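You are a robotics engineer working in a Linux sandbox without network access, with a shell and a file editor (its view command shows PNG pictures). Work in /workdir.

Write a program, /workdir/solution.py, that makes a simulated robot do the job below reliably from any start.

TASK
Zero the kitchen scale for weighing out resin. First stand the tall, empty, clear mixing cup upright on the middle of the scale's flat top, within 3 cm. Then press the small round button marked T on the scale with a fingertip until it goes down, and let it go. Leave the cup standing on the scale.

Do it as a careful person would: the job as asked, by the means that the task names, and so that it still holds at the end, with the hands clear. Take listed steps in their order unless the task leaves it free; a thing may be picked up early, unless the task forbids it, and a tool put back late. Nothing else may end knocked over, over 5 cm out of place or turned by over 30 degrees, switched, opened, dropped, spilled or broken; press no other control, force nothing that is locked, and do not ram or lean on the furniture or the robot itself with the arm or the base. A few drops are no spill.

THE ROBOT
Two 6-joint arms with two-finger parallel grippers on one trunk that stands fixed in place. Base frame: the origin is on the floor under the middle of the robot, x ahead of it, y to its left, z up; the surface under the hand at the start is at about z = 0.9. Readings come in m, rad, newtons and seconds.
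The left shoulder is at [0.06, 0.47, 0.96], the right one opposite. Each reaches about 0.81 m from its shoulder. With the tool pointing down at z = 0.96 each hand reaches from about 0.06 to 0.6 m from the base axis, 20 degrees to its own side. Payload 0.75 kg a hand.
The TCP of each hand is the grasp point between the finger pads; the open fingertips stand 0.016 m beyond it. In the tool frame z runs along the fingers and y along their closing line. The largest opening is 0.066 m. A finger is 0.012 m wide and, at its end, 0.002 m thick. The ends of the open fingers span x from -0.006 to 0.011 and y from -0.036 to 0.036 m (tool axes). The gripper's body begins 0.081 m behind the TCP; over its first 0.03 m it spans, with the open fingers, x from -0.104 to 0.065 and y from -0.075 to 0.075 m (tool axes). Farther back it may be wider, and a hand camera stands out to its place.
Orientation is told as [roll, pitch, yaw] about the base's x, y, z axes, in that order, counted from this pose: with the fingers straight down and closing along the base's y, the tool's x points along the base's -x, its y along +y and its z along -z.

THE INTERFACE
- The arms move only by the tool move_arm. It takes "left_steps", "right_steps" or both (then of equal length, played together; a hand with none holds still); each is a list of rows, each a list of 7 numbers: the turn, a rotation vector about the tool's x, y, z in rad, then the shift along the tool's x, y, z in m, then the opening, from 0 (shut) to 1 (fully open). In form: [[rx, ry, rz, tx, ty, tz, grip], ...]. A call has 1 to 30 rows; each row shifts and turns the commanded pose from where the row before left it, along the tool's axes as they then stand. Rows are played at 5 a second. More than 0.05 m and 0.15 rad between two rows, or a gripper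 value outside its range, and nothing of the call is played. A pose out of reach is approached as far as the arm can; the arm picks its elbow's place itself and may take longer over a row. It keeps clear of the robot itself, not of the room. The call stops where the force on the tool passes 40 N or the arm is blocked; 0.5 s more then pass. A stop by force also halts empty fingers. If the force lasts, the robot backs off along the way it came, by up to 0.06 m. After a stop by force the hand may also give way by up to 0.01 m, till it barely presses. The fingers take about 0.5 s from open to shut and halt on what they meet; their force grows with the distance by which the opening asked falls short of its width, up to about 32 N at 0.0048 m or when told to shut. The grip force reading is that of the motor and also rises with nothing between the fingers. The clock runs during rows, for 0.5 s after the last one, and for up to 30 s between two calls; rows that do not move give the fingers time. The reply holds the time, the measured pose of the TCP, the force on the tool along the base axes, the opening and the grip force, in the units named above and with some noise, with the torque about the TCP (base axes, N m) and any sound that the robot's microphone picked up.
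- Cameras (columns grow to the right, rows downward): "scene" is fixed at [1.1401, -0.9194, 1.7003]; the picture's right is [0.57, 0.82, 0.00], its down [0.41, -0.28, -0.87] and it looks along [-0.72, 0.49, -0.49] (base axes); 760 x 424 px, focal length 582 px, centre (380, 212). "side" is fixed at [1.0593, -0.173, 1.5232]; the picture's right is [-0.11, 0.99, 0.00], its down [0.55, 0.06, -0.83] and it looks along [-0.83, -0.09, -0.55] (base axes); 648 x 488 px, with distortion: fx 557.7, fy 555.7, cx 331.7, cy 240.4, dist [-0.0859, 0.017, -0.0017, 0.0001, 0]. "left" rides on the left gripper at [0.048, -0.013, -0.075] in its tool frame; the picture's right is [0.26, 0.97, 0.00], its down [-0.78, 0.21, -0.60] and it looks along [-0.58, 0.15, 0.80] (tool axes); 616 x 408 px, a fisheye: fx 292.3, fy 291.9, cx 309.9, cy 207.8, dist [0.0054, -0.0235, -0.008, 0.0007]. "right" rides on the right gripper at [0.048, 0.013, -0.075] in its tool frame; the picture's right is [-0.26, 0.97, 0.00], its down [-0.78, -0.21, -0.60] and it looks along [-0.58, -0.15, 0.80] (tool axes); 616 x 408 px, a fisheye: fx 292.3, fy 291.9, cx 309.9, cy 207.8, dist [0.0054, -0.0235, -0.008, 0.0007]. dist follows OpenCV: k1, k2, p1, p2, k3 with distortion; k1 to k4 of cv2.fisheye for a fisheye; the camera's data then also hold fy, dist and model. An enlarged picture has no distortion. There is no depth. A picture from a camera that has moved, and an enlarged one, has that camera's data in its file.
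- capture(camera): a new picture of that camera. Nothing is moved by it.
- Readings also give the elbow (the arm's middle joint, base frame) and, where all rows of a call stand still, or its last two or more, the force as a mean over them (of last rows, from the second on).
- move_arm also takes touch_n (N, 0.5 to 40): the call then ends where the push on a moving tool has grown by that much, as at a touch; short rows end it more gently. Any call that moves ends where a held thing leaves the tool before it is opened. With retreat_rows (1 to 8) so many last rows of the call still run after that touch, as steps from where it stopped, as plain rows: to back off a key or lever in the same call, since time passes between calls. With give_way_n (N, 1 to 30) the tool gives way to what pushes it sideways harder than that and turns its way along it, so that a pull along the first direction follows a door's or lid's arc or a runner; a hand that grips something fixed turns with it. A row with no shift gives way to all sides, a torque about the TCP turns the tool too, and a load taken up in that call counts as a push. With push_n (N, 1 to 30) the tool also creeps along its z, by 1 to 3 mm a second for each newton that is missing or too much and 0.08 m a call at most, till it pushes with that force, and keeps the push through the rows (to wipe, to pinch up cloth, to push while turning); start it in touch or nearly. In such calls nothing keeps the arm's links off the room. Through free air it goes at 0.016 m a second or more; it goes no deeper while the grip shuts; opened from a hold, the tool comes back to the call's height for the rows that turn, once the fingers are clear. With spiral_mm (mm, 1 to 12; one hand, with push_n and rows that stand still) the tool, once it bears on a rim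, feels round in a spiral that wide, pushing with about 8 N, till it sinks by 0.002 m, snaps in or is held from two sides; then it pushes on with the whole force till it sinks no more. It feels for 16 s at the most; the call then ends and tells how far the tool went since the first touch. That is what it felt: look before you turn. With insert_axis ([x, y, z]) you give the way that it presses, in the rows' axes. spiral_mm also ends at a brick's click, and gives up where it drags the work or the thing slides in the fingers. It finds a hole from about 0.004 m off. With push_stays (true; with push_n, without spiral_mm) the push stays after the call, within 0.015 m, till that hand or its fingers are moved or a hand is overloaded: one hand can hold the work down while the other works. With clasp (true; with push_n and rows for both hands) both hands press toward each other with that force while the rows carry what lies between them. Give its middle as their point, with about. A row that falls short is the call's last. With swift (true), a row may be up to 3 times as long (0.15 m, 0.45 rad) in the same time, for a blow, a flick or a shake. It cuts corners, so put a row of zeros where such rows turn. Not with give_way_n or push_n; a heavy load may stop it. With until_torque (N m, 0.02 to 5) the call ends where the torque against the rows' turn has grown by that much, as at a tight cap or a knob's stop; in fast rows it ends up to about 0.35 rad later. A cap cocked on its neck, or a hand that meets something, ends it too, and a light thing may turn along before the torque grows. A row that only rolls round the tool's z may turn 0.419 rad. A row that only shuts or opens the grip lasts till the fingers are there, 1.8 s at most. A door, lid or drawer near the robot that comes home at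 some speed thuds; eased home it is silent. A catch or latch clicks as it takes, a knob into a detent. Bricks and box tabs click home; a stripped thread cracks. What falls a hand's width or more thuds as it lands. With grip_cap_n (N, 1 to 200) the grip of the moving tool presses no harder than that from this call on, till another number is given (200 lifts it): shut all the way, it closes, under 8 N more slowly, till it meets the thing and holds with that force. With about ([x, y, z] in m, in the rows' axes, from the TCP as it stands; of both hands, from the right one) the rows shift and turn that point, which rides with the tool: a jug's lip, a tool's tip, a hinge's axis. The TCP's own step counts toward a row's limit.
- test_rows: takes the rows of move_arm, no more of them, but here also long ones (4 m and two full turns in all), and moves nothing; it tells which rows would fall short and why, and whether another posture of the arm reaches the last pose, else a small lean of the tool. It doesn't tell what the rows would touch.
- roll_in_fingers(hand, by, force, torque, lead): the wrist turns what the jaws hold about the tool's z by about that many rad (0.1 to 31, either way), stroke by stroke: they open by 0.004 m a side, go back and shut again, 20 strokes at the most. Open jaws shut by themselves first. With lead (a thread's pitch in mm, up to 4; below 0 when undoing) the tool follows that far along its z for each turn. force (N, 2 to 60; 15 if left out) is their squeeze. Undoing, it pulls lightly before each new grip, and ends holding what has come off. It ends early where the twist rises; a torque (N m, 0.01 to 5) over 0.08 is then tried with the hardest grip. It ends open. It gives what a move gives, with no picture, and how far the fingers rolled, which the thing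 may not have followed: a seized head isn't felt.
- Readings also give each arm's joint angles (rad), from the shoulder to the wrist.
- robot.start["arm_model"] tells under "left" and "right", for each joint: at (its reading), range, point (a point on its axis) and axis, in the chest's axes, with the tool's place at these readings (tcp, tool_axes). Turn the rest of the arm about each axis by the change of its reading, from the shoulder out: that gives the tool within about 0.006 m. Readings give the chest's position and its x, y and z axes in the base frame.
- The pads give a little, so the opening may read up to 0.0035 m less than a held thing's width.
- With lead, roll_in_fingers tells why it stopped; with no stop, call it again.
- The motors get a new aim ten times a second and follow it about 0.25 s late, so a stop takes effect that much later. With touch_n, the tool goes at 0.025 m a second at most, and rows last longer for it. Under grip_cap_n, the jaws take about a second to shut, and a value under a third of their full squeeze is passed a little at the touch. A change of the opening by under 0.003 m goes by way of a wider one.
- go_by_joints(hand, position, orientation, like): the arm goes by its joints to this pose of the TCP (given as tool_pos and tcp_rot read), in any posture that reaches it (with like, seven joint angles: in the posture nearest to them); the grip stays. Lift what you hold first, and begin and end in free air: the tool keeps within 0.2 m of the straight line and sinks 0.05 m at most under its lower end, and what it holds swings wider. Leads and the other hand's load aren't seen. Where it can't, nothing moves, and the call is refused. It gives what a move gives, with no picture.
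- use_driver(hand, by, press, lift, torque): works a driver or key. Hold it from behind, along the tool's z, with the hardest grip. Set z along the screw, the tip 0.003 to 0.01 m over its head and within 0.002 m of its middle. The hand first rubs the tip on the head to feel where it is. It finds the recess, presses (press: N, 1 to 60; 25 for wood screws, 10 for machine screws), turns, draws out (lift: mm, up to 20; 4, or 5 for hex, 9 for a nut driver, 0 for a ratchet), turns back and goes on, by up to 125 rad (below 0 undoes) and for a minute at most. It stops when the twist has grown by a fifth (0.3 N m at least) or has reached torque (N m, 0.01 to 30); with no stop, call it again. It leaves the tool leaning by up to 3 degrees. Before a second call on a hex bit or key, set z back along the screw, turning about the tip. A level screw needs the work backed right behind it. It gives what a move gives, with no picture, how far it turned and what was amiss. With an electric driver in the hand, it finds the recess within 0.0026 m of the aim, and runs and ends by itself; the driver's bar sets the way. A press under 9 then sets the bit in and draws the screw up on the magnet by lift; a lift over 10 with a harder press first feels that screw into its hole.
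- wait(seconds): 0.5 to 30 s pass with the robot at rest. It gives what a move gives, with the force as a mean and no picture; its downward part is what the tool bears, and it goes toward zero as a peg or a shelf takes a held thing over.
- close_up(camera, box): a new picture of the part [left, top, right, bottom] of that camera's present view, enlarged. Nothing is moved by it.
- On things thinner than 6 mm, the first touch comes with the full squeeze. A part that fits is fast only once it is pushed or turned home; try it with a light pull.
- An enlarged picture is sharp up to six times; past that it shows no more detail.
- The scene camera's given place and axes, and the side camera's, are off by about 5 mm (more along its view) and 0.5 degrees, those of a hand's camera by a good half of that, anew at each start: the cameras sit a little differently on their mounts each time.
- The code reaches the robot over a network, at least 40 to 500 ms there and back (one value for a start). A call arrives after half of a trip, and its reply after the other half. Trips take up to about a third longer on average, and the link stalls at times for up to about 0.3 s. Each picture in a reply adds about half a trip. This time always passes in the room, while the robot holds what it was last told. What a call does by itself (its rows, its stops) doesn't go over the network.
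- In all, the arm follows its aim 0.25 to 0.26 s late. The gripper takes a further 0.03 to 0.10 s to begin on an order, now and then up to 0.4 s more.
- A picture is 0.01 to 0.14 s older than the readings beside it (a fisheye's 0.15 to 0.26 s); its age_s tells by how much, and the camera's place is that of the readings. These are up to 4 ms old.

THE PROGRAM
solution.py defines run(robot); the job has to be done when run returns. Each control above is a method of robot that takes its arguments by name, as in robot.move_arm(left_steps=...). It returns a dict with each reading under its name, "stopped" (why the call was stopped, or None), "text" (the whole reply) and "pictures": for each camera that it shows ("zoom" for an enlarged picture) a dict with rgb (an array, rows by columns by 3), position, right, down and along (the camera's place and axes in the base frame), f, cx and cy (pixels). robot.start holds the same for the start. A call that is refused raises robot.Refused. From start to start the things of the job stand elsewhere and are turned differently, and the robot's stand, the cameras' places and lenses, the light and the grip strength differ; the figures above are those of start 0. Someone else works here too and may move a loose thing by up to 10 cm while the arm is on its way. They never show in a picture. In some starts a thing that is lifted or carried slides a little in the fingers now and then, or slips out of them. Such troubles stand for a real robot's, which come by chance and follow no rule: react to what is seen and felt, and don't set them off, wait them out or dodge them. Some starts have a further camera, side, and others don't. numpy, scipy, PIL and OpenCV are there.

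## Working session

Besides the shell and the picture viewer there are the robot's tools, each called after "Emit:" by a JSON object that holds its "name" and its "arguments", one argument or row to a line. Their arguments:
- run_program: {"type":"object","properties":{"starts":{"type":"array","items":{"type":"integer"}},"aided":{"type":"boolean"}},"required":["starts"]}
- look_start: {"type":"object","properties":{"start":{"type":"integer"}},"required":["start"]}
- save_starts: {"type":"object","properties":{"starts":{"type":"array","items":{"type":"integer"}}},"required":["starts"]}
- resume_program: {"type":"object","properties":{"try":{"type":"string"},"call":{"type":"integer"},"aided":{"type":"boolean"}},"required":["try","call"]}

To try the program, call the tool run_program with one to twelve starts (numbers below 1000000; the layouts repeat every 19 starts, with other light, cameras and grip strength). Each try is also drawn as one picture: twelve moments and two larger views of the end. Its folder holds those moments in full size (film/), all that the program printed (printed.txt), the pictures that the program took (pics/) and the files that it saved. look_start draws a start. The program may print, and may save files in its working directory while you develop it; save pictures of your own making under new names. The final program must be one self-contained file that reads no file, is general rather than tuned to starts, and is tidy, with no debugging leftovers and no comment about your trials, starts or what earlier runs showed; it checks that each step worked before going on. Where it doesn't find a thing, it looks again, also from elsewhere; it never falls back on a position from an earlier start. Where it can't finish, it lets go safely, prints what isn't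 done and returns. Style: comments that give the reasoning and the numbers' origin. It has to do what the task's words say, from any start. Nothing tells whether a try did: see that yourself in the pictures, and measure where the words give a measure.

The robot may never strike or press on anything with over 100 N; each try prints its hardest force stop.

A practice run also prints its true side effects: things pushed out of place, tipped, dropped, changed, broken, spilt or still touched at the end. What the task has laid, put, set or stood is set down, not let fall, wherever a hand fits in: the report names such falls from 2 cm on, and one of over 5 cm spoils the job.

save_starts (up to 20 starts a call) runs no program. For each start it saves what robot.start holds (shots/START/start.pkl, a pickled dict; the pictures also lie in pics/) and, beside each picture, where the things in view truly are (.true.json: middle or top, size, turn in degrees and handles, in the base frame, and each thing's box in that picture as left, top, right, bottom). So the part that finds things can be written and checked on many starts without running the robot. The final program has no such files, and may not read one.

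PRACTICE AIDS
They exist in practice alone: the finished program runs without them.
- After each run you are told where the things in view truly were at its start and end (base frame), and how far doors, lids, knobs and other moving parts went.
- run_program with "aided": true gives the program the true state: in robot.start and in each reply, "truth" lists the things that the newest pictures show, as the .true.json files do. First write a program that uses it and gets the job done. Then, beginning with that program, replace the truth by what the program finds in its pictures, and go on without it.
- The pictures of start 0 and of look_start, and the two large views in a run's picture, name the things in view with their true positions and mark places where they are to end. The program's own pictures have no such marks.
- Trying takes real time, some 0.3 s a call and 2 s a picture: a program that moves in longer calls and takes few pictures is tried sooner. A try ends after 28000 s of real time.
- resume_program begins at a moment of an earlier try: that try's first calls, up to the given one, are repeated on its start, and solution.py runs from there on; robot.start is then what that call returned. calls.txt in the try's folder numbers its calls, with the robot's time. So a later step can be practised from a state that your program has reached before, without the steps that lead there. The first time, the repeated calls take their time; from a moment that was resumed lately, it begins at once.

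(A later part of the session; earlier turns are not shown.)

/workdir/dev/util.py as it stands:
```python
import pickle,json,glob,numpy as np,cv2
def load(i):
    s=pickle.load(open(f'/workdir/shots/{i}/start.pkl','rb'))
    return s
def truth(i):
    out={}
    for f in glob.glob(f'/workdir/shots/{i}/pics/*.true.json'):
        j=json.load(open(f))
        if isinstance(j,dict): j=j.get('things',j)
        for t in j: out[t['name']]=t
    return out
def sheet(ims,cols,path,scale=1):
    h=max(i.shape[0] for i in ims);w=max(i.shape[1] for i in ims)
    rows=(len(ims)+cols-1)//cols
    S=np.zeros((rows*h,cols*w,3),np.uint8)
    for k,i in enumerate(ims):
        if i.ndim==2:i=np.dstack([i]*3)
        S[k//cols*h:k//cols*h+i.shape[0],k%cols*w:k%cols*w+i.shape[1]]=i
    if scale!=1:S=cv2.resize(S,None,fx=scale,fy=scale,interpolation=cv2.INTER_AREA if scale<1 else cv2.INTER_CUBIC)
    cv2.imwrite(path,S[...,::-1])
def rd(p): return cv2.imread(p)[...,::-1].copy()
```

View /workdir/dev/a.png

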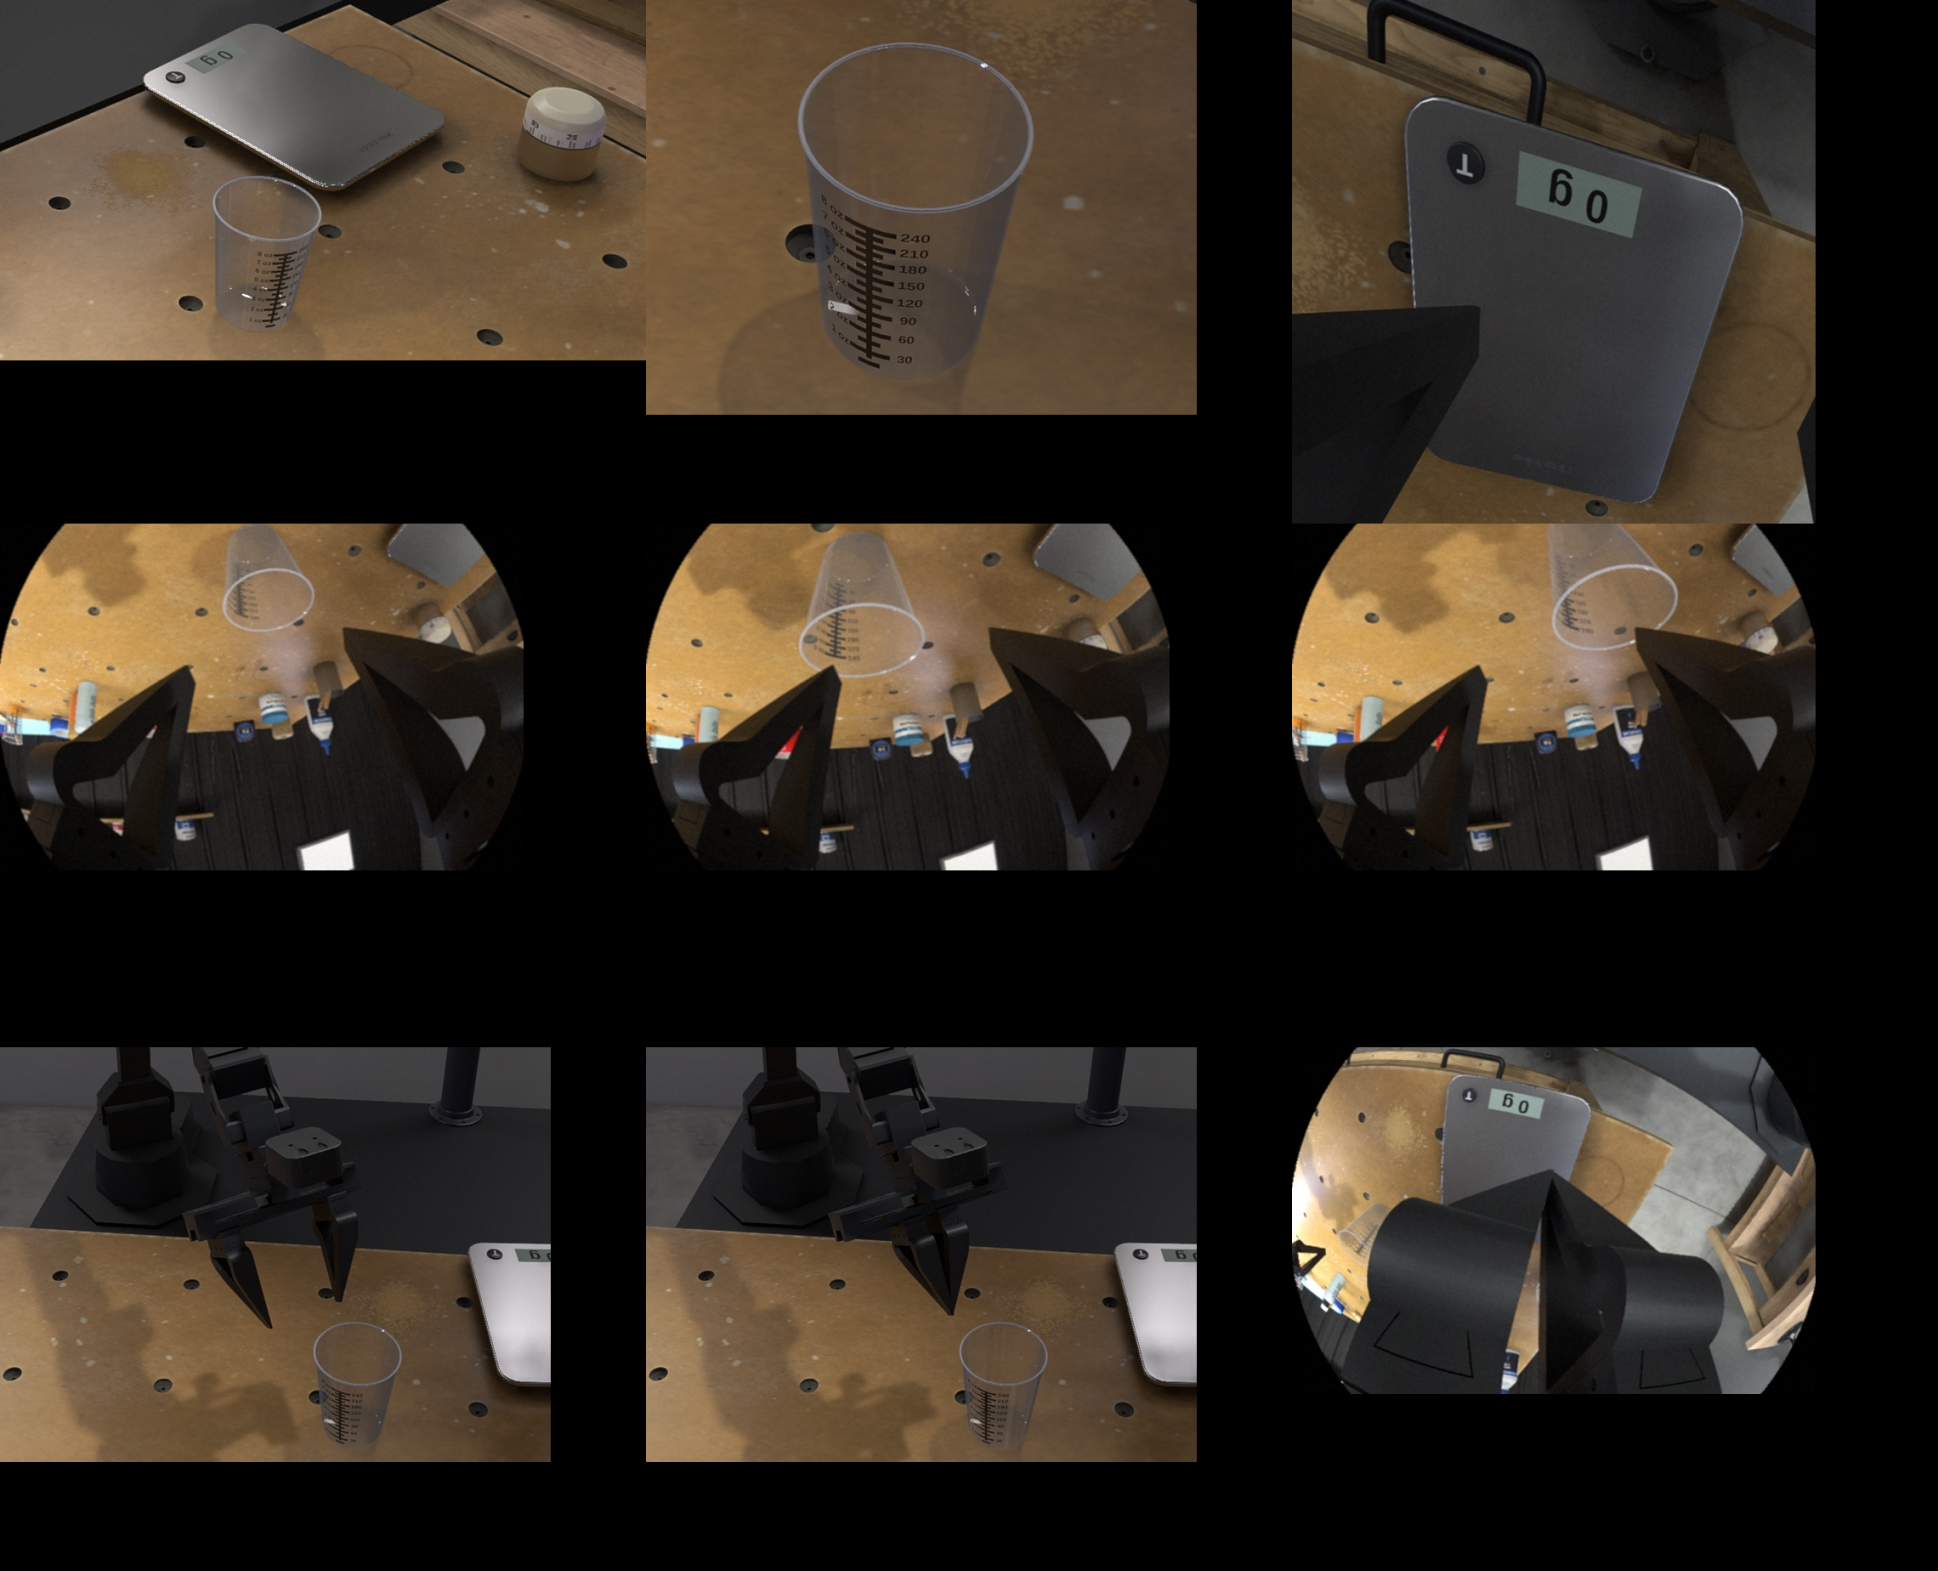

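```bash
cd /workdir/dev; cat > cam.py <<'E'
import numpy as np, cv2
from scipy.spatial.transform import Rotation as Rot
class View:
    def __init__(s,p):
        s.rgb=np.asarray(p['rgb']); s.pos=np.array(p['position'],float)
        u,_,vt=np.linalg.svd(np.column_stack([p['right'],p['down'],p['along']])); s.R=u@vt
        s.f=np.array([p['f'],p.get('fy',p['f'])]); s.c=np.array([p['cx'],p['cy']])-0.5
        s.model=p.get('model'); s.k=p.get('dist')
    def cam(s,C):
        x,y,z=C[...,0],C[...,1],C[...,2]
        if s.model=='fisheye':
            r=np.hypot(x,y)+1e-12; t=np.arctan2(r,z); t2=t*t;k=s.k
            d=t*(1+t2*(k[0]+t2*(k[1]+t2*(k[2]+t2*k[3]))))/r
            a,b=x*d,y*d; ok=t<1.1
        else:
            zz=np.maximum(z,1e-6); a,b=x/zz,y/zz; r2=a*a+b*b; ok=z>0.01
            if s.k is not None:
                k1,k2,p1,p2,k3=s.k; g=1+r2*(k1+r2*(k2+r2*k3))
                a,b=a*g+2*p1*a*b+p2*(r2+2*a*a),b*g+p1*(r2+2*b*b)+2*p2*a*b
        uv=np.stack([a,b],-1)*s.f+s.c
        return np.where(ok[...,None],uv,-1e4)
    def project(s,P): return s.cam((np.asarray(P)-s.pos)@s.R)
    def rect(s,z,x0,x1,y0,y1,res):
        X,Y=np.meshgrid(np.arange(x0,x1,res),np.arange(y0,y1,res))
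        uv=s.project(np.dstack([X,Y,X*0+z])).astype(np.float32)
        return cv2.remap(s.rgb,uv[...,0],uv[...,1],cv2.INTER_LINEAR)
E
python3 -c "
from util import *; from cam import *
log=pickle.load(open('../runs/002_start0/log.pkl','rb'))
vs=[View(log[1][1]['pictures']['zoom']),View(log[3][1]['pictures']['zoom']),View(load(7)['pictures']['scene'])]
ims=[]
for v,c in zip(vs,[(.362,.06),(.362,.06),(.342,.11)]):
    a=np.radians(4); U,V=np.meshgrid(np.arange(-.11,.11,.0004),np.arange(.14,-.14,-.0004))
    X=c[0]+V*np.cos(a)+U*np.sin(a); Y=c[1]+V*np.sin(a)-U*np.cos(a)
    uv=v.project(np.dstack([X,Y,X*0+.918])).astype(np.float32)
    im=cv2.remap(v.rgb,uv[...,0],uv[...,1],cv2.INTER_LINEAR)
    cv2.rectangle(im,(int(.025/.0004),int(.03/.0004)),(int(.195/.0004),int(.25/.0004)),(0,255,0),1)
    ims.append(im)
sheet(ims,3,'a.png')
"
```

```text
(no output)
```

View /workdir/dev/a.png

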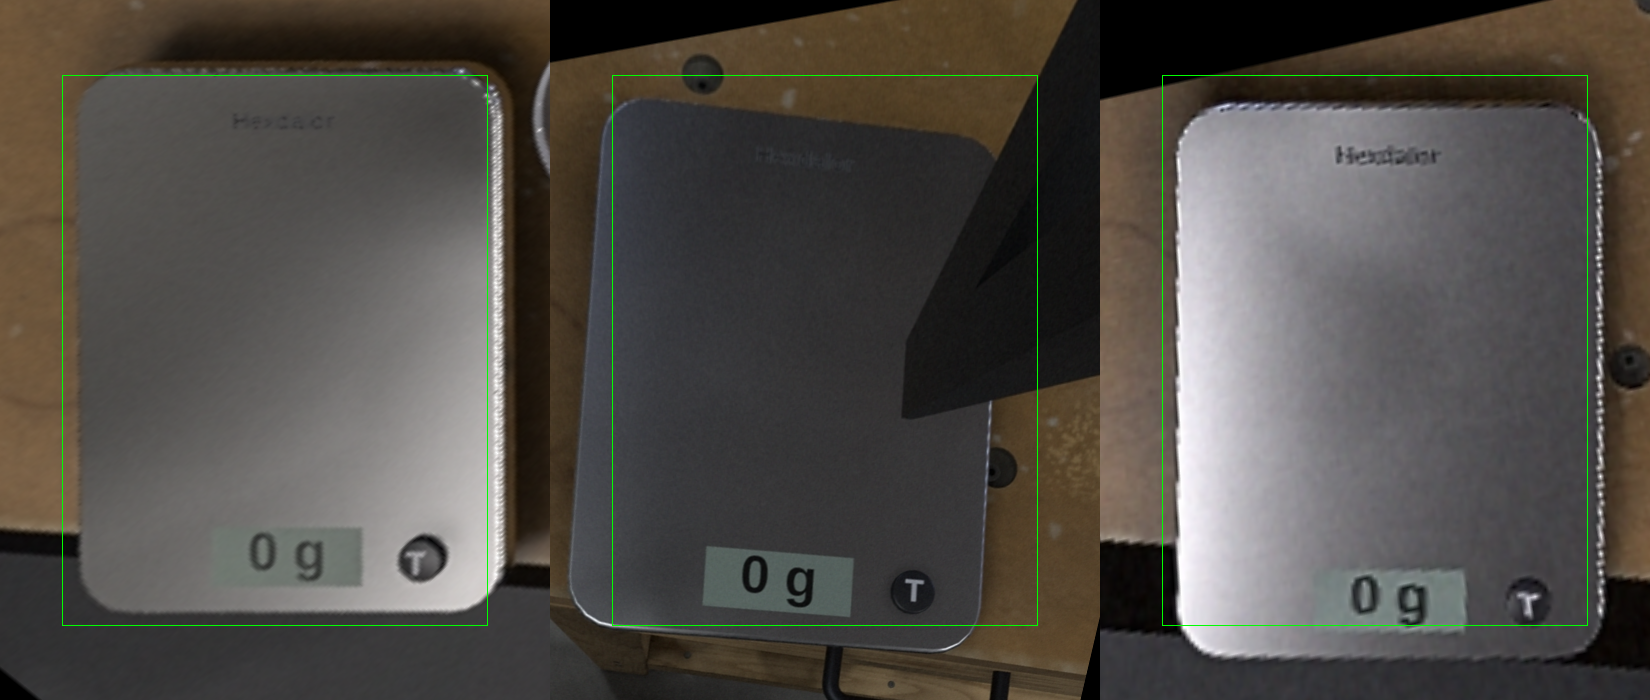

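```bash
cd /workdir; cat > solution.py <<'E'
import numpy as np, pickle, time
from scipy.spatial.transform import Rotation as Rot
R0=np.diag([-1.,1,-1]); Z=np.array([0,0,1.])
SH={'left':np.array([.06,.47,.96]),'right':np.array([.06,-.47,.96])}
def pose(r,h): return np.array(r[h+'_tool_pos']), Rot.from_euler('xyz',r[h+'_tcp_rot']).as_matrix()@R0
def rows(p,R,p1,R1,g,step=0.03,turn=0.12):
    rv=Rot.from_matrix(R.T@R1).as_rotvec()
    n=int(min(29,max(1,np.ceil(np.linalg.norm(p1-p)/step),np.ceil(np.linalg.norm(rv)/turn))))
    out=[]
    for i in range(n):
        Ri=R@Rot.from_rotvec(rv*i/n).as_matrix()
        out.append([*map(float,rv/n),*map(float,Ri.T@(p1-p)/n),g])
    return out+[[0,0,0,0,0,0,g]]
def ori(yaw,tilt,roll=0): return Rot.from_euler('z',yaw).as_matrix()@Rot.from_euler('x',roll).as_matrix()@Rot.from_euler('y',-tilt).as_matrix()@R0
def run(robot):
    np.set_printoptions(precision=4,suppress=True)
    log=[('start',robot.start)]; S={'r':robot.start}
    def tr(r): return {t['name']:t for t in r['truth']}
    def go(h,p1,R1,g,name,step=0.03,**k):
        r=robot.move_arm(**{h+'_steps':rows(*pose(S['r'],h),p1,R1,g,step)},**k); S['r']=r; log.append((name,r))
        p,R=pose(r,h); T=tr(r); c=T['mixing cup']
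        print(name,r['time_s'],p,'err',(p-p1)*1000,np.degrees(Rot.from_matrix(R@R1.T).as_rotvec()).round(1),'F',r[h+'_force'],'w',r[h+'_width'],r[h+'_grip_force'],r['stopped'],'| cup',c['centre'],c['tilt'],c['foot_top_z'],'btn',T['kitchen scale tare button']['now'],[ (k,v) for k,v in r.items() if 'sound' in k or 'heard' in k])
        return r
    def cap(c,n): r=robot.capture(camera=c); log.append((n,r))
    def zoom(c,P,n,s=0.13):
        p=robot.start['pictures'][c]; d=P-p['position']; z=d@p['along']; u=p['cx']+p['f']*(d@p['right'])/z; v=p['cy']+p['f']*(d@p['down'])/z; w=p['f']*s/z
        H,W=p['rgb'].shape[:2]
        log.append((n,robot.close_up(camera=c,box=[int(max(0,u-w)),int(max(0,v-w*.7)),int(min(W,u+w)),int(min(H,v+w*.7))])))
    T=tr(robot.start); cup=np.array(T['mixing cup']['centre']); cup[2]=.995; goal=np.array(T['kitchen scale']['centre']); goal[2]=.918+.095
    D={h:max(np.linalg.norm((q-SH[h])[:2]) for q in (cup,goal)) for h in SH}; h=min(D,key=D.get)
    tilt=np.radians(np.interp(D[h],[.6,.68,.713,.73],[25,42,51,56])); print(h,D,np.degrees(tilt))
    side=-1 if h=='right' else 1
    def grasp(c):
        yaw=np.arctan2(*(c-SH[h])[1::-1]); u=np.array([np.cos(yaw),np.sin(yaw),0]); w=np.cross(Z,u)
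        R=ori(yaw,tilt,-side*np.radians(6))
        return c+side*w*0.033-Z*0.005+u*0.002,R
    p,R=grasp(cup)
    go(h,p+Z*.11-R[:,2]*.02,R,1,'over'); cap(h,'over')
    go(h,p+Z*.05,R,.5,'over2');cap(h,'over2')
    go(h,p,R,.5,'down',.01);go(h,p,R,.5,'down',.01);cap(h,'down');zoom('side',cup,'z')
    r=robot.move_arm(**{h+'_steps':[[0]*6+[g] for g in (.4,.3,.2,.1,0,0,0)]}); 
    go(h,p,R,0,'shut');cap(h,'shut');zoom('side',cup,'z');zoom('scene',cup,'z')
    go(h,p+Z*.035,R,0,'lift',.01);go(h,p+Z*.035,R,0,'lift',.01);cap(h,'lift');zoom('side',cup,'z')
    p,R=grasp(goal)
    go(h,p+Z*.017,R,0,'carry',.02);go(h,p+Z*.017,R,0,'carry',.02);cap(h,'carry')
    for z in (.008,.003,0,-.003): go(h,p+Z*z,R,0,'lower',.003)
    cap(h,'lowered');zoom('side',goal-Z*.06,'z',.18)
    go(h,p-Z*.003,R,.45,'open');cap(h,'open')
    go(h,p+Z*.06,R,.45,'up',.01);cap(h,'up')
    q=p+Z*.12; q[:2]=SH[h][:2]+(q-SH[h])[:2]*.55
    go(h,q,R,1,'back')
    h='left'; b=np.array(T['kitchen scale tare button']['handles'][0]); yaw=np.arctan2(*(b-SH[h])[1::-1])
    R=ori(yaw,np.radians(10)); p=b-R[:,2]*.016
    go(h,p+Z*.16,R,1,'overb');cap(h,'overb')
    go(h,p+Z*.08,R,0,'overb');cap(h,'overb')
    go(h,p+Z*.02,R,0,'overb',.01);go(h,p+Z*.015,R,0,'overb',.01);cap(h,'overb');zoom('side',b+Z*.07,'z',.18);zoom('scene',b+Z*.07,'z',.18)
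    for z in (.01,.006,.003,0,-.003,-.005): 
        go(h,p+Z*z,R,0,'press',.002)
    cap(h,'pressed')
    go(h,p+Z*.03,R,0,'rel',.01);cap(h,'rel')
    go(h,p+Z*.16,R,0,'rel');cap(h,'rel')
    pickle.dump(log,open('log.pkl','wb'))
E
```

```text
(no output)
```

Emit:
{"name": "run_program", "arguments": {
  "starts": [0,1],
  "aided": true
}}

```text
start 0: the program ran to its end; ended at 73 s after 51 calls; force stops 0; side effects: none; picture: runs/003_start0/film.png
truly, at the start (base frame, m): mixing cup middle [0.529, -0.157, 0.947], turned 123.0 degrees; kitchen scale pan top [0.38, 0.061, 0.918], turned -86.0 degrees; kitchen scale tare button middle [0.28, -0.001, 0.919], slid to -0.0 (shut 0.0, open 0.002); kitchen scale middle [0.362, 0.06, 0.909], turned -86.0 degrees; dial middle [0.542, 0.19, 0.948], turned to 0.0 degrees (shut 0.0, open 355.0); kitchen timer middle [0.542, 0.19, 0.917], turned -75.0 degrees
truly, at the end (base frame, m): mixing cup middle [0.361, 0.068, 0.965], turned 131.0 degrees; kitchen scale pan top [0.38, 0.061, 0.918], turned -86.0 degrees; kitchen scale tare button middle [0.28, -0.001, 0.919], slid to -0.0 (shut 0.0, open 0.002); kitchen scale middle [0.362, 0.06, 0.909], turned -86.0 degrees; dial middle [0.542, 0.19, 0.948], turned to 0.0 degrees (shut 0.0, open 355.0); kitchen timer middle [0.542, 0.19, 0.917], turned -75.0 degrees; cups drawer middle [0.464, -0.066, 0.746], slid to 0.0 (shut 0.0, open 0.33)
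truly, parts that move: kitchen scale tare button slides from 0 (shut) to 2 (open) mm: -0 at the start, -0 to -0 on the way, -0 at the end; dial turns from 0 (shut) to 355 (open) degrees: 0 at the start, 0 to 0 on the way, 0 at the end; cups drawer slides from 0 (shut) to 330 (open) mm: 0 at the start, 0 to 0 on the way, 0 at the end; tape drawer slides from 0 (shut) to 330 (open) mm: 0 at the start, 0 to 0 on the way, 0 at the end
2 0.1 None | cup [0.361, 0.068, 0.965] 0 [0.918, 1.013] btn -0.0 []
up 40.8 [0.3893 0.0433 1.085 ] err [-2.3621 -2.1001 17.    ] [ 1.5 -1.   0.3] F [7.8, 11.5, 8.5] w 0.0292 0.0 None | cup [0.361, 0.068, 0.965] 0 [0.918, 1.013] btn -0.0 []
back 44.5 [ 0.2417 -0.1841  1.1278] err [-0.7142  2.43   -0.2   ] [-0.3 -0.  -0.2] F [4.9, 9.2, 3.6] w 0.066 0.0 None | cup [0.361, 0.068, 0.965] 0 [0.918, 1.013] btn -0.0 []
overb 47.7 [0.2794 0.0054 1.0985] err [0.5758 3.8827 1.7431] [ 0.2 -0.   0.3] F [-10.4, 22.8, -11.5] w 0.066 0.0 None | cup [0.361, 0.068, 0.965] 0 [0.918, 1.013] btn -0.0 []
overb 50.0 [ 0.2811 -0.0062  1.0054] err [  2.2758  -7.7173 -11.3569] [ 1.2  0.4 -0.2] F [10.4, -20.4, 6.5] w 0.0 25.0 None | cup [0.361, 0.068, 0.965] 0 [0.918, 1.013] btn -0.0 []
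overb 52.7 [0.2767 0.0033 0.9539] err [-2.1242  1.7827 -2.8569] [ 0.3  0.1 -0.2] F [10.5, -20.4, 2.0] w 0.0 25.2 None | cup [0.361, 0.068, 0.965] 0 [0.918, 1.013] btn -0.0 []
overb 54.0 [0.2774 0.0023 0.9545] err [-1.4242  0.7827  2.7431] [-0.2  0.  -0. ] F [3.8, -9.6, 0.0] w 0.0 25.6 None | cup [0.361, 0.068, 0.965] 0 [0.918, 1.013] btn -0.0 []
press 57.8 [0.2796 0.     0.9539] err [ 0.7758 -1.5173  7.1431] [-1.1 -0.4 -0. ] F [5.0, -12.3, 3.8] w 0.0 25.5 None | cup [0.361, 0.068, 0.965] 0 [0.918, 1.013] btn -0.0 []
press 60.2 [0.2797 0.0016 0.9497] err [0.8758 0.0827 6.9431] [-0.8 -0.5 -0.2] F [-4.2, 9.0, 0.4] w 0.0 25.2 None | cup [0.361, 0.068, 0.965] 0 [0.918, 1.013] btn -0.0 []
press 62.3 [0.2794 0.0013 0.9423] err [ 0.5758 -0.2173  2.5431] [-0.2 -0.2  0.4] F [1.3, -3.7, 5.9] w 0.0 25.5 None | cup [0.361, 0.068, 0.965] 0 [0.918, 1.013] btn -0.0 []
press 64.0 [0.2773 0.0015 0.9341] err [-1.5242 -0.0173 -2.6569] [0.1 0.3 0.1] F [-4.3, 9.2, -0.1] w 0.0 24.8 None | cup [0.361, 0.068, 0.965] 0 [0.918, 1.013] btn -0.0 []
press 65.3 [0.2783 0.002  0.9341] err [-0.5242  0.4827  0.3431] [ 0.2 -0.  -0.2] F [-3.6, 7.7, 0.5] w 0.0 25.2 None | cup [0.361, 0.068, 0.965] 0 [0.918, 1.013] btn -0.0 []
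press 66.8 [0.2789 0.0007 0.9332] err [ 0.0758 -0.8173  1.4431] [-0.1 -0.2 -0.2] F [2.3, -2.9, 6.0] w 0.0 25.1 None | cup [0.361, 0.068, 0.965] 0 [0.918, 1.013] btn -0.0 []
rel 69.4 [0.2799 0.0031 0.9491] err [  1.0758   1.5827 -17.6569] [1.4 0.6 0.2] F [-4.5, 7.2, -7.4] w 0.0 24.9 None | cup [0.361, 0.068, 0.965] 0 [0.918, 1.013] btn -0.0 []
rel 72.3 [0.2775 0.0053 1.1101] err [-1.3242  3.7827 13.3431] [-1.2 -0.4  0.1] F [-11.7, 24.2, -16.2] w 0.0 25.3 None | cup [0.361, 0.068, 0.965] 0 [0.918, 1.013] btn -0.0 []

start 1: the program ran to its end; ended at 63 s after 51 calls; force stops 0; side effects: none; picture: runs/003_start1/film.png
truly, at the start (base frame, m): mixing cup middle [0.536, -0.106, 0.947], turned 57.0 degrees; kitchen scale pan top [0.518, 0.111, 0.918], turned -86.0 degrees; kitchen scale tare button middle [0.418, 0.049, 0.919], slid to -0.0 (shut 0.0, open 0.002); kitchen scale middle [0.5, 0.11, 0.909], turned -86.0 degrees; tools drawer middle [0.464, -0.806, 0.746], slid to 0.0 (shut 0.0, open 0.33); putty plug middle [0.73, -0.844, 1.007], turned -90.0 degrees; vase middle [0.73, -0.844, 0.96], turned -90.0 degrees
truly, at the end (base frame, m): mixing cup middle [0.515, 0.145, 0.965], turned 52.0 degrees; kitchen scale pan top [0.518, 0.111, 0.918], turned -86.0 degrees; kitchen scale tare button middle [0.418, 0.049, 0.919], slid to -0.0 (shut 0.0, open 0.002); kitchen scale middle [0.5, 0.11, 0.909], turned -86.0 degrees; cups drawer middle [0.464, -0.016, 0.746], slid to 0.0 (shut 0.0, open 0.33); dial middle [0.68, 0.24, 0.948], turned to 0.0 degrees (shut 0.0, open 355.0); kitchen timer middle [0.68, 0.24, 0.917], turned -75.0 degrees; stirring stick middle [0.768, 0.139, 0.955], turned -95.0 degrees; stirring stick middle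 [0.778, 0.14, 0.951], turned -95.0 degrees; stirring stick middle [0.788, 0.138, 0.954], turned -94.0 degrees; stick tin middle [0.78, 0.15, 0.934], turned -90.0 degrees
truly, parts that move: kitchen scale tare button slides from 0 (shut) to 2 (open) mm: -0 at the start, -0 to 2 on the way, -0 at the end; tools drawer slides from 0 (shut) to 330 (open) mm: 0 at the start, 0 to 0 on the way, 0 at the end; cups drawer slides from 0 (shut) to 330 (open) mm: 0 at the start, 0 to 0 on the way, 0 at the end; dial turns from 0 (shut) to 355 (open) degrees: 0 at the start, 0 to 0 on the way, 0 at the end; tape drawer slides from 0 (shut) to 330 (open) mm: 0 at the start, 0 to 0 on the way, 0 at the end
0.971] 18 [0.912, 1.029] btn -0.0 []
up 35.6 [0.5223 0.0911 1.0729] err [-5.1996 -0.5486  4.9   ] [ 0.3 -0.6  0.4] F [-7.5, -8.1, -0.7] w 0.0299 0.1 None | cup [0.515, 0.145, 0.965] 0 [0.918, 1.013] btn -0.0 []
back 39.2 [ 0.3181 -0.1594  1.1221] err [ 0.9752  1.6933 -5.9   ] [ 0.3 -0.  -0.4] F [8.9, 10.5, 4.0] w 0.066 0.2 None | cup [0.515, 0.145, 0.965] 0 [0.918, 1.013] btn -0.0 []
overb 41.5 [0.398  0.0583 1.1032] err [-18.2002   7.1834   6.4431] [0.3 0.9 5.4] F [-6.7, 7.4, -2.2] w 0.066 0.1 None | cup [0.515, 0.145, 0.965] 0 [0.918, 1.013] btn -0.0 []
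overb 43.4 [0.4189 0.0497 0.9963] err [  2.6998  -1.4166 -20.4569] [ 1.5  1.3 -0.1] F [20.4, -24.1, 5.9] w 0.0 25.8 None | cup [0.515, 0.145, 0.965] 0 [0.918, 1.013] btn -0.0 []
overb 45.5 [0.4167 0.0522 0.9567] err [ 0.4998  1.0834 -0.0569] [ 0.1  0.1 -0.1] F [17.9, -20.5, 2.9] w 0.0 25.8 None | cup [0.515, 0.145, 0.965] 0 [0.918, 1.013] btn -0.0 []
overb 46.6 [0.4171 0.0516 0.954 ] err [0.8998 0.4834 2.2431] [-0.2 -0.1  0. ] F [13.8, -15.3, 0.2] w 0.0 26.2 None | cup [0.515, 0.145, 0.965] 0 [0.918, 1.013] btn -0.0 []
press 49.5 [0.4171 0.0508 0.9505] err [ 0.8998 -0.3166  3.7431] [-0.4 -0.3  0. ] F [14.2, -16.8, 3.0] w 0.0 25.6 None | cup [0.515, 0.145, 0.965] 0 [0.918, 1.013] btn -0.0 []
press 51.2 [0.4155 0.0511 0.9454] err [-0.7002 -0.0166  2.6431] [-0.1 -0.3  0. ] F [12.1, -13.0, 3.8] w 0.0 26.1 None | cup [0.515, 0.145, 0.965] 0 [0.918, 1.013] btn -0.0 []
press 52.7 [0.4158 0.0509 0.943 ] err [-0.4002 -0.2166  3.2431] [-0.4 -0.5  0.1] F [9.4, -11.8, 3.8] w 0.0 25.8 None | cup [0.515, 0.145, 0.965] 0 [0.918, 1.013] btn -0.0 []
press 54.5 [0.4147 0.0503 0.9427] err [-1.5002 -0.8166  5.9431] [-0.6 -0.1 -0.1] F [-8.5, 9.4, -2.8] w 0.0 25.9 None | cup [0.515, 0.145, 0.965] 0 [0.918, 1.013] btn -0.0 []
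press 56.4 [0.4166 0.0512 0.9389] err [0.3998 0.0834 5.1431] [-0.1 -0.3 -0. ] F [-5.3, 5.9, 2.4] w 0.0 25.7 None | cup [0.515, 0.145, 0.965] 0 [0.918, 1.013] btn 0.0 []
press 58.2 [0.4173 0.0508 0.9366] err [ 1.0998 -0.3166  4.8431] [-0.3 -0.4 -0. ] F [3.6, -4.9, 12.1] w 0.0 26.1 None | cup [0.515, 0.145, 0.965] 0 [0.918, 1.013] btn 0.002 [('heard', 'click')]
rel 60.3 [0.4144 0.0519 0.9566] err [ -1.8002   0.7834 -10.1569] [ 0.4  0.7 -0. ] F [-12.9, 15.6, -4.7] w 0.0 25.8 None | cup [0.515, 0.145, 0.965] 0 [0.918, 1.013] btn -0.0 []
rel 62.4 [0.4152 0.0513 1.0818] err [ -1.0002   0.1834 -14.9569] [-0.2  0.2 -0.1] F [-9.9, 10.8, -6.7] w 0.0 25.7 None | cup [0.515, 0.145, 0.965] 0 [0.918, 1.013] btn -0.0 []
```

```bash
cd /workdir/runs; for s in 0 1; do head -16 003_start$s/printed.txt | sed 's/btn.*//'; done; cd ../dev; python3 -c "
from util import *
for s in (0,1):
  log=pickle.load(open(f'../runs/003_start{s}/log.pkl','rb'))
  ims=[]
  for n,r in log[1:]:
    for c,p in r['pictures'].items():
        im=cv2.resize(p['rgb'],(616,408)); cv2.putText(im,n,(10,30),0,1,(255,255,0),2); ims.append(im)
    if 'heard' in r: print(r['text'][-200:])
  sheet(ims,4,f'a{s}.png',.7)
"
```

```text
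right {'left': np.float64(0.7830006385693438), 'right': np.float64(0.6100032786797134)} 27.125696719439095
over 4.8 [ 0.5416 -0.1905  1.1136] err [-0.8301 -0.552  -4.1027] [-1.2  0.3  0. ] F [-22.7, -12.3, -14.1] w 0.066 0.1 None | cup [0.529, -0.157, 0.947] 0 [0.9, 0.995] 
over2 7.0 [ 0.5519 -0.1818  1.0298] err [  2.9178   1.5384 -10.2   ] [-0.4  0.9 -0.4] F [15.7, 7.9, 6.3] w 0.033 0.0 None | cup [0.529, -0.157, 0.947] 0 [0.9, 0.995] 
down 9.5 [ 0.5489 -0.1826  0.9824] err [-0.0822  0.7384 -7.6   ] [-0.4  0.8 -0. ] F [19.4, 8.4, 3.1] w 0.033 0.0 None | cup [0.529, -0.157, 0.947] 0 [0.9, 0.995] 
down 10.9 [ 0.5488 -0.182   0.9851] err [-0.1822  1.3384 -4.9   ] [-0.2  0.3  0.5] F [17.2, 10.8, 1.1] w 0.033 0.0 None | cup [0.529, -0.157, 0.947] 0 [0.9, 0.995] 
shut 15.9 [ 0.5486 -0.1828  0.9894] err [-0.3822  0.5384 -0.6   ] [-0.  -0.2  0.3] F [11.9, 5.4, -3.1] w 0.0032 32.1 None | cup [0.53, -0.152, 0.956] 9 [0.903, 1.008] 
lift 19.6 [ 0.5471 -0.1855  1.0231] err [-1.8822 -2.1616 -1.9   ] [-0.   0.4  0.1] F [-1.0, 1.2, -8.7] w 0.0032 32.5 None | cup [0.528, -0.155, 0.989] 9 [0.937, 1.042] 
lift 21.0 [ 0.5487 -0.1862  1.0261] err [-0.2822 -2.8616  1.1   ] [ 0.  -0.1 -0.4] F [7.8, 3.5, -3.2] w 0.0032 32.0 None | cup [0.53, -0.155, 0.992] 9 [0.939, 1.045] 
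carry 26.1 [0.3912 0.0458 1.0439] err [-0.4621  0.3999 18.9   ] [ 1.  -2.5 -0.2] F [-16.3, -24.6, -10.7] w 0.0032 32.1 None | cup [0.361, 0.065, 1.009] 8 [0.956, 1.063] 
carry 27.4 [0.3893 0.0479 1.0279] err [-2.3621  2.4999  2.9   ] [ 0.  -0.   0.3] F [-9.7, -13.1, -2.1] w 0.0032 32.0 None | cup [0.357, 0.066, 0.995] 9 [0.942, 1.048] 
lower 30.1 [0.3945 0.0458 1.0152] err [ 2.8379  0.3999 -0.8   ] [-0.4  0.1 -0.1] F [5.0, 7.8, 7.8] w 0.0032 31.9 None | cup [0.363, 0.064, 0.982] 9 [0.93, 1.035] 
lower 31.6 [0.3935 0.0453 1.0015] err [ 1.8379 -0.1001 -9.5   ] [-0.4  0.8 -0.3] F [15.8, 21.6, 10.9] w 0.0032 32.1 None | cup [0.362, 0.064, 0.969] 9 [0.916, 1.022] 
lower 33.4 [0.3932 0.0456 1.0017] err [ 1.5379  0.1999 -6.3   ] [-0.4  0.4 -0.2] F [16.8, 22.0, 8.5] w 0.0032 31.8 None | cup [0.362, 0.064, 0.969] 9 [0.916, 1.022] 
lower 34.9 [0.3924 0.0455 1.0019] err [ 0.7379  0.0999 -3.1   ] [-0.3 -0.2 -0.1] F [18.7, 24.9, 7.6] w 0.0032 32.3 None | cup [0.361, 0.064, 0.969] 9 [0.916, 1.022] 
open 37.6 [0.3891 0.0454 1.0017] err [-2.5621 -0.0001 -3.3   ] [-0.4  0.4  0.4] F [6.9, 10.4, -0.7] w 0.0292 0.1 None | cup [0.361, 0.068, 0.965] 0 [0.918, 1.013] 
up 40.8 [0.3893 0.0433 1.085 ] err [-2.3621 -2.1001 17.    ] [ 1.5 -1.   0.3] F [7.8, 11.5, 8.5] w 0.0292 0.0 None | cup [0.361, 0.068, 0.965] 0 [0.918, 1.013] 
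right {'left': np.float64(0.747229549736893), 'right': np.float64(0.7280109889280517)} 55.41499674354463
over 5.1 [ 0.5416 -0.1433  1.1044] err [-3.6758 -1.3564 -6.8904] [-1.4  0.3  0.1] F [-14.0, -9.8, -6.3] w 0.066 0.0 None | cup [0.536, -0.106, 0.947] 0 [0.9, 0.995] 
over2 7.0 [ 0.5614 -0.1285  1.0466] err [3.7654 2.4989 6.6   ] [ 0.4 -0.6  0.1] F [2.0, 0.9, 7.2] w 0.033 0.1 None | cup [0.536, -0.106, 0.947] 0 [0.9, 0.995] 
down 9.5 [ 0.5573 -0.1315  0.9904] err [-0.3346 -0.5011  0.4   ] [ 0.2 -0.3 -0.3] F [3.9, -0.1, 6.0] w 0.033 0.1 None | cup [0.536, -0.106, 0.947] 0 [0.9, 0.995] 
down 10.6 [ 0.5557 -0.1308  0.987 ] err [-1.9346  0.1989 -3.    ] [-0.2  0.4  0.2] F [-14.5, -7.6, 0.4] w 0.033 0.1 None | cup [0.535, -0.107, 0.948] 1 [0.899, 0.996] 
shut 15.6 [ 0.557  -0.1318  0.9865] err [-0.6346 -0.8011 -3.5   ] [-0.2  0.6 -0.2] F [-13.3, -7.6, -0.5] w 0.0077 18.6 None | cup [0.538, -0.104, 0.952] 12 [0.896, 1.007] 
lift 18.4 [ 0.5589 -0.1299  1.0009] err [  1.2654   1.0989 -24.1   ] [-1.4  1.6  0.4] F [-0.1, -0.1, -9.7] w 0.0077 18.4 None | cup [0.54, -0.103, 0.966] 10 [0.911, 1.021] 
lift 19.9 [ 0.5577 -0.1304  1.0251] err [0.0654 0.5989 0.1   ] [0.  0.1 0.1] F [-0.5, 0.2, -9.3] w 0.0077 18.6 None | cup [0.54, -0.102, 0.99] 12 [0.935, 1.046] 
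carry 23.9 [0.5289 0.0897 1.0522] err [ 1.4004 -1.9486 27.2   ] [ 1.2 -2.1 -0.5] F [-22.3, -25.8, -7.8] w 0.0041 6.9 None | cup [0.512, 0.125, 1.015] 23 [0.955, 1.076] 
carry 25.4 [0.5269 0.093  1.0291] err [-0.5996  1.3514  4.1   ] [ 0.3 -0.2  0.3] F [-11.7, -12.6, -1.6] w 0.0041 6.5 None | cup [0.508, 0.128, 0.992] 21 [0.932, 1.052] 
lower 27.6 [0.5315 0.0911 1.0066] err [ 4.0004 -0.5486 -9.4   ] [-0.2  0.1 -0.5] F [20.5, 21.0, 7.8] w 0.0043 7.3 None | cup [0.511, 0.126, 0.971] 21 [0.91, 1.032] 
lower 29.0 [0.5303 0.0913 1.007 ] err [ 2.8004 -0.3486 -4.    ] [-0.2  0.1 -0.2] F [21.5, 22.6, 5.6] w 0.0043 7.4 None | cup [0.51, 0.127, 0.971] 21 [0.91, 1.032] 
lower 30.1 [0.528  0.0903 1.0068] err [ 0.5004 -1.3486 -1.2   ] [-0.5  0.4 -0.2] F [23.9, 22.7, 6.9] w 0.0041 6.3 None | cup [0.509, 0.126, 0.971] 22 [0.91, 1.033] 
lower 31.3 [0.5266 0.0922 1.0069] err [-0.8996  0.5514  1.9   ] [0.4 0.1 0.3] F [22.4, 22.8, 8.0] w 0.0041 6.5 None | cup [0.507, 0.128, 0.971] 22 [0.91, 1.033] 
open 33.1 [0.5231 0.0933 1.0042] err [-4.3996  1.6514 -0.8   ] [-0.2  0.3  0.4] F [14.9, 14.7, 5.7] w 0.0299 0.1 None | cup [0.508, 0.133, 0.971] 18 [0.912, 1.029] 
up 35.6 [0.5223 0.0911 1.0729] err [-5.1996 -0.5486  4.9   ] [ 0.3 -0.6  0.4] F [-7.5, -8.1, -0.7] w 0.0299 0.1 None | cup [0.515, 0.145, 0.965] 0 [0.918, 1.013] 
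01]
left joints allow a turn about the tool's z of: [2.967, -2.967]
chest position: [-0.0002, 0.0002, 0.9599]
chest axes: [[1.0, 0.0, 0.0002], [0.0, 1.0, -0.0001], [-0.0002, 0.0001, 1.0]]
heard: click
```

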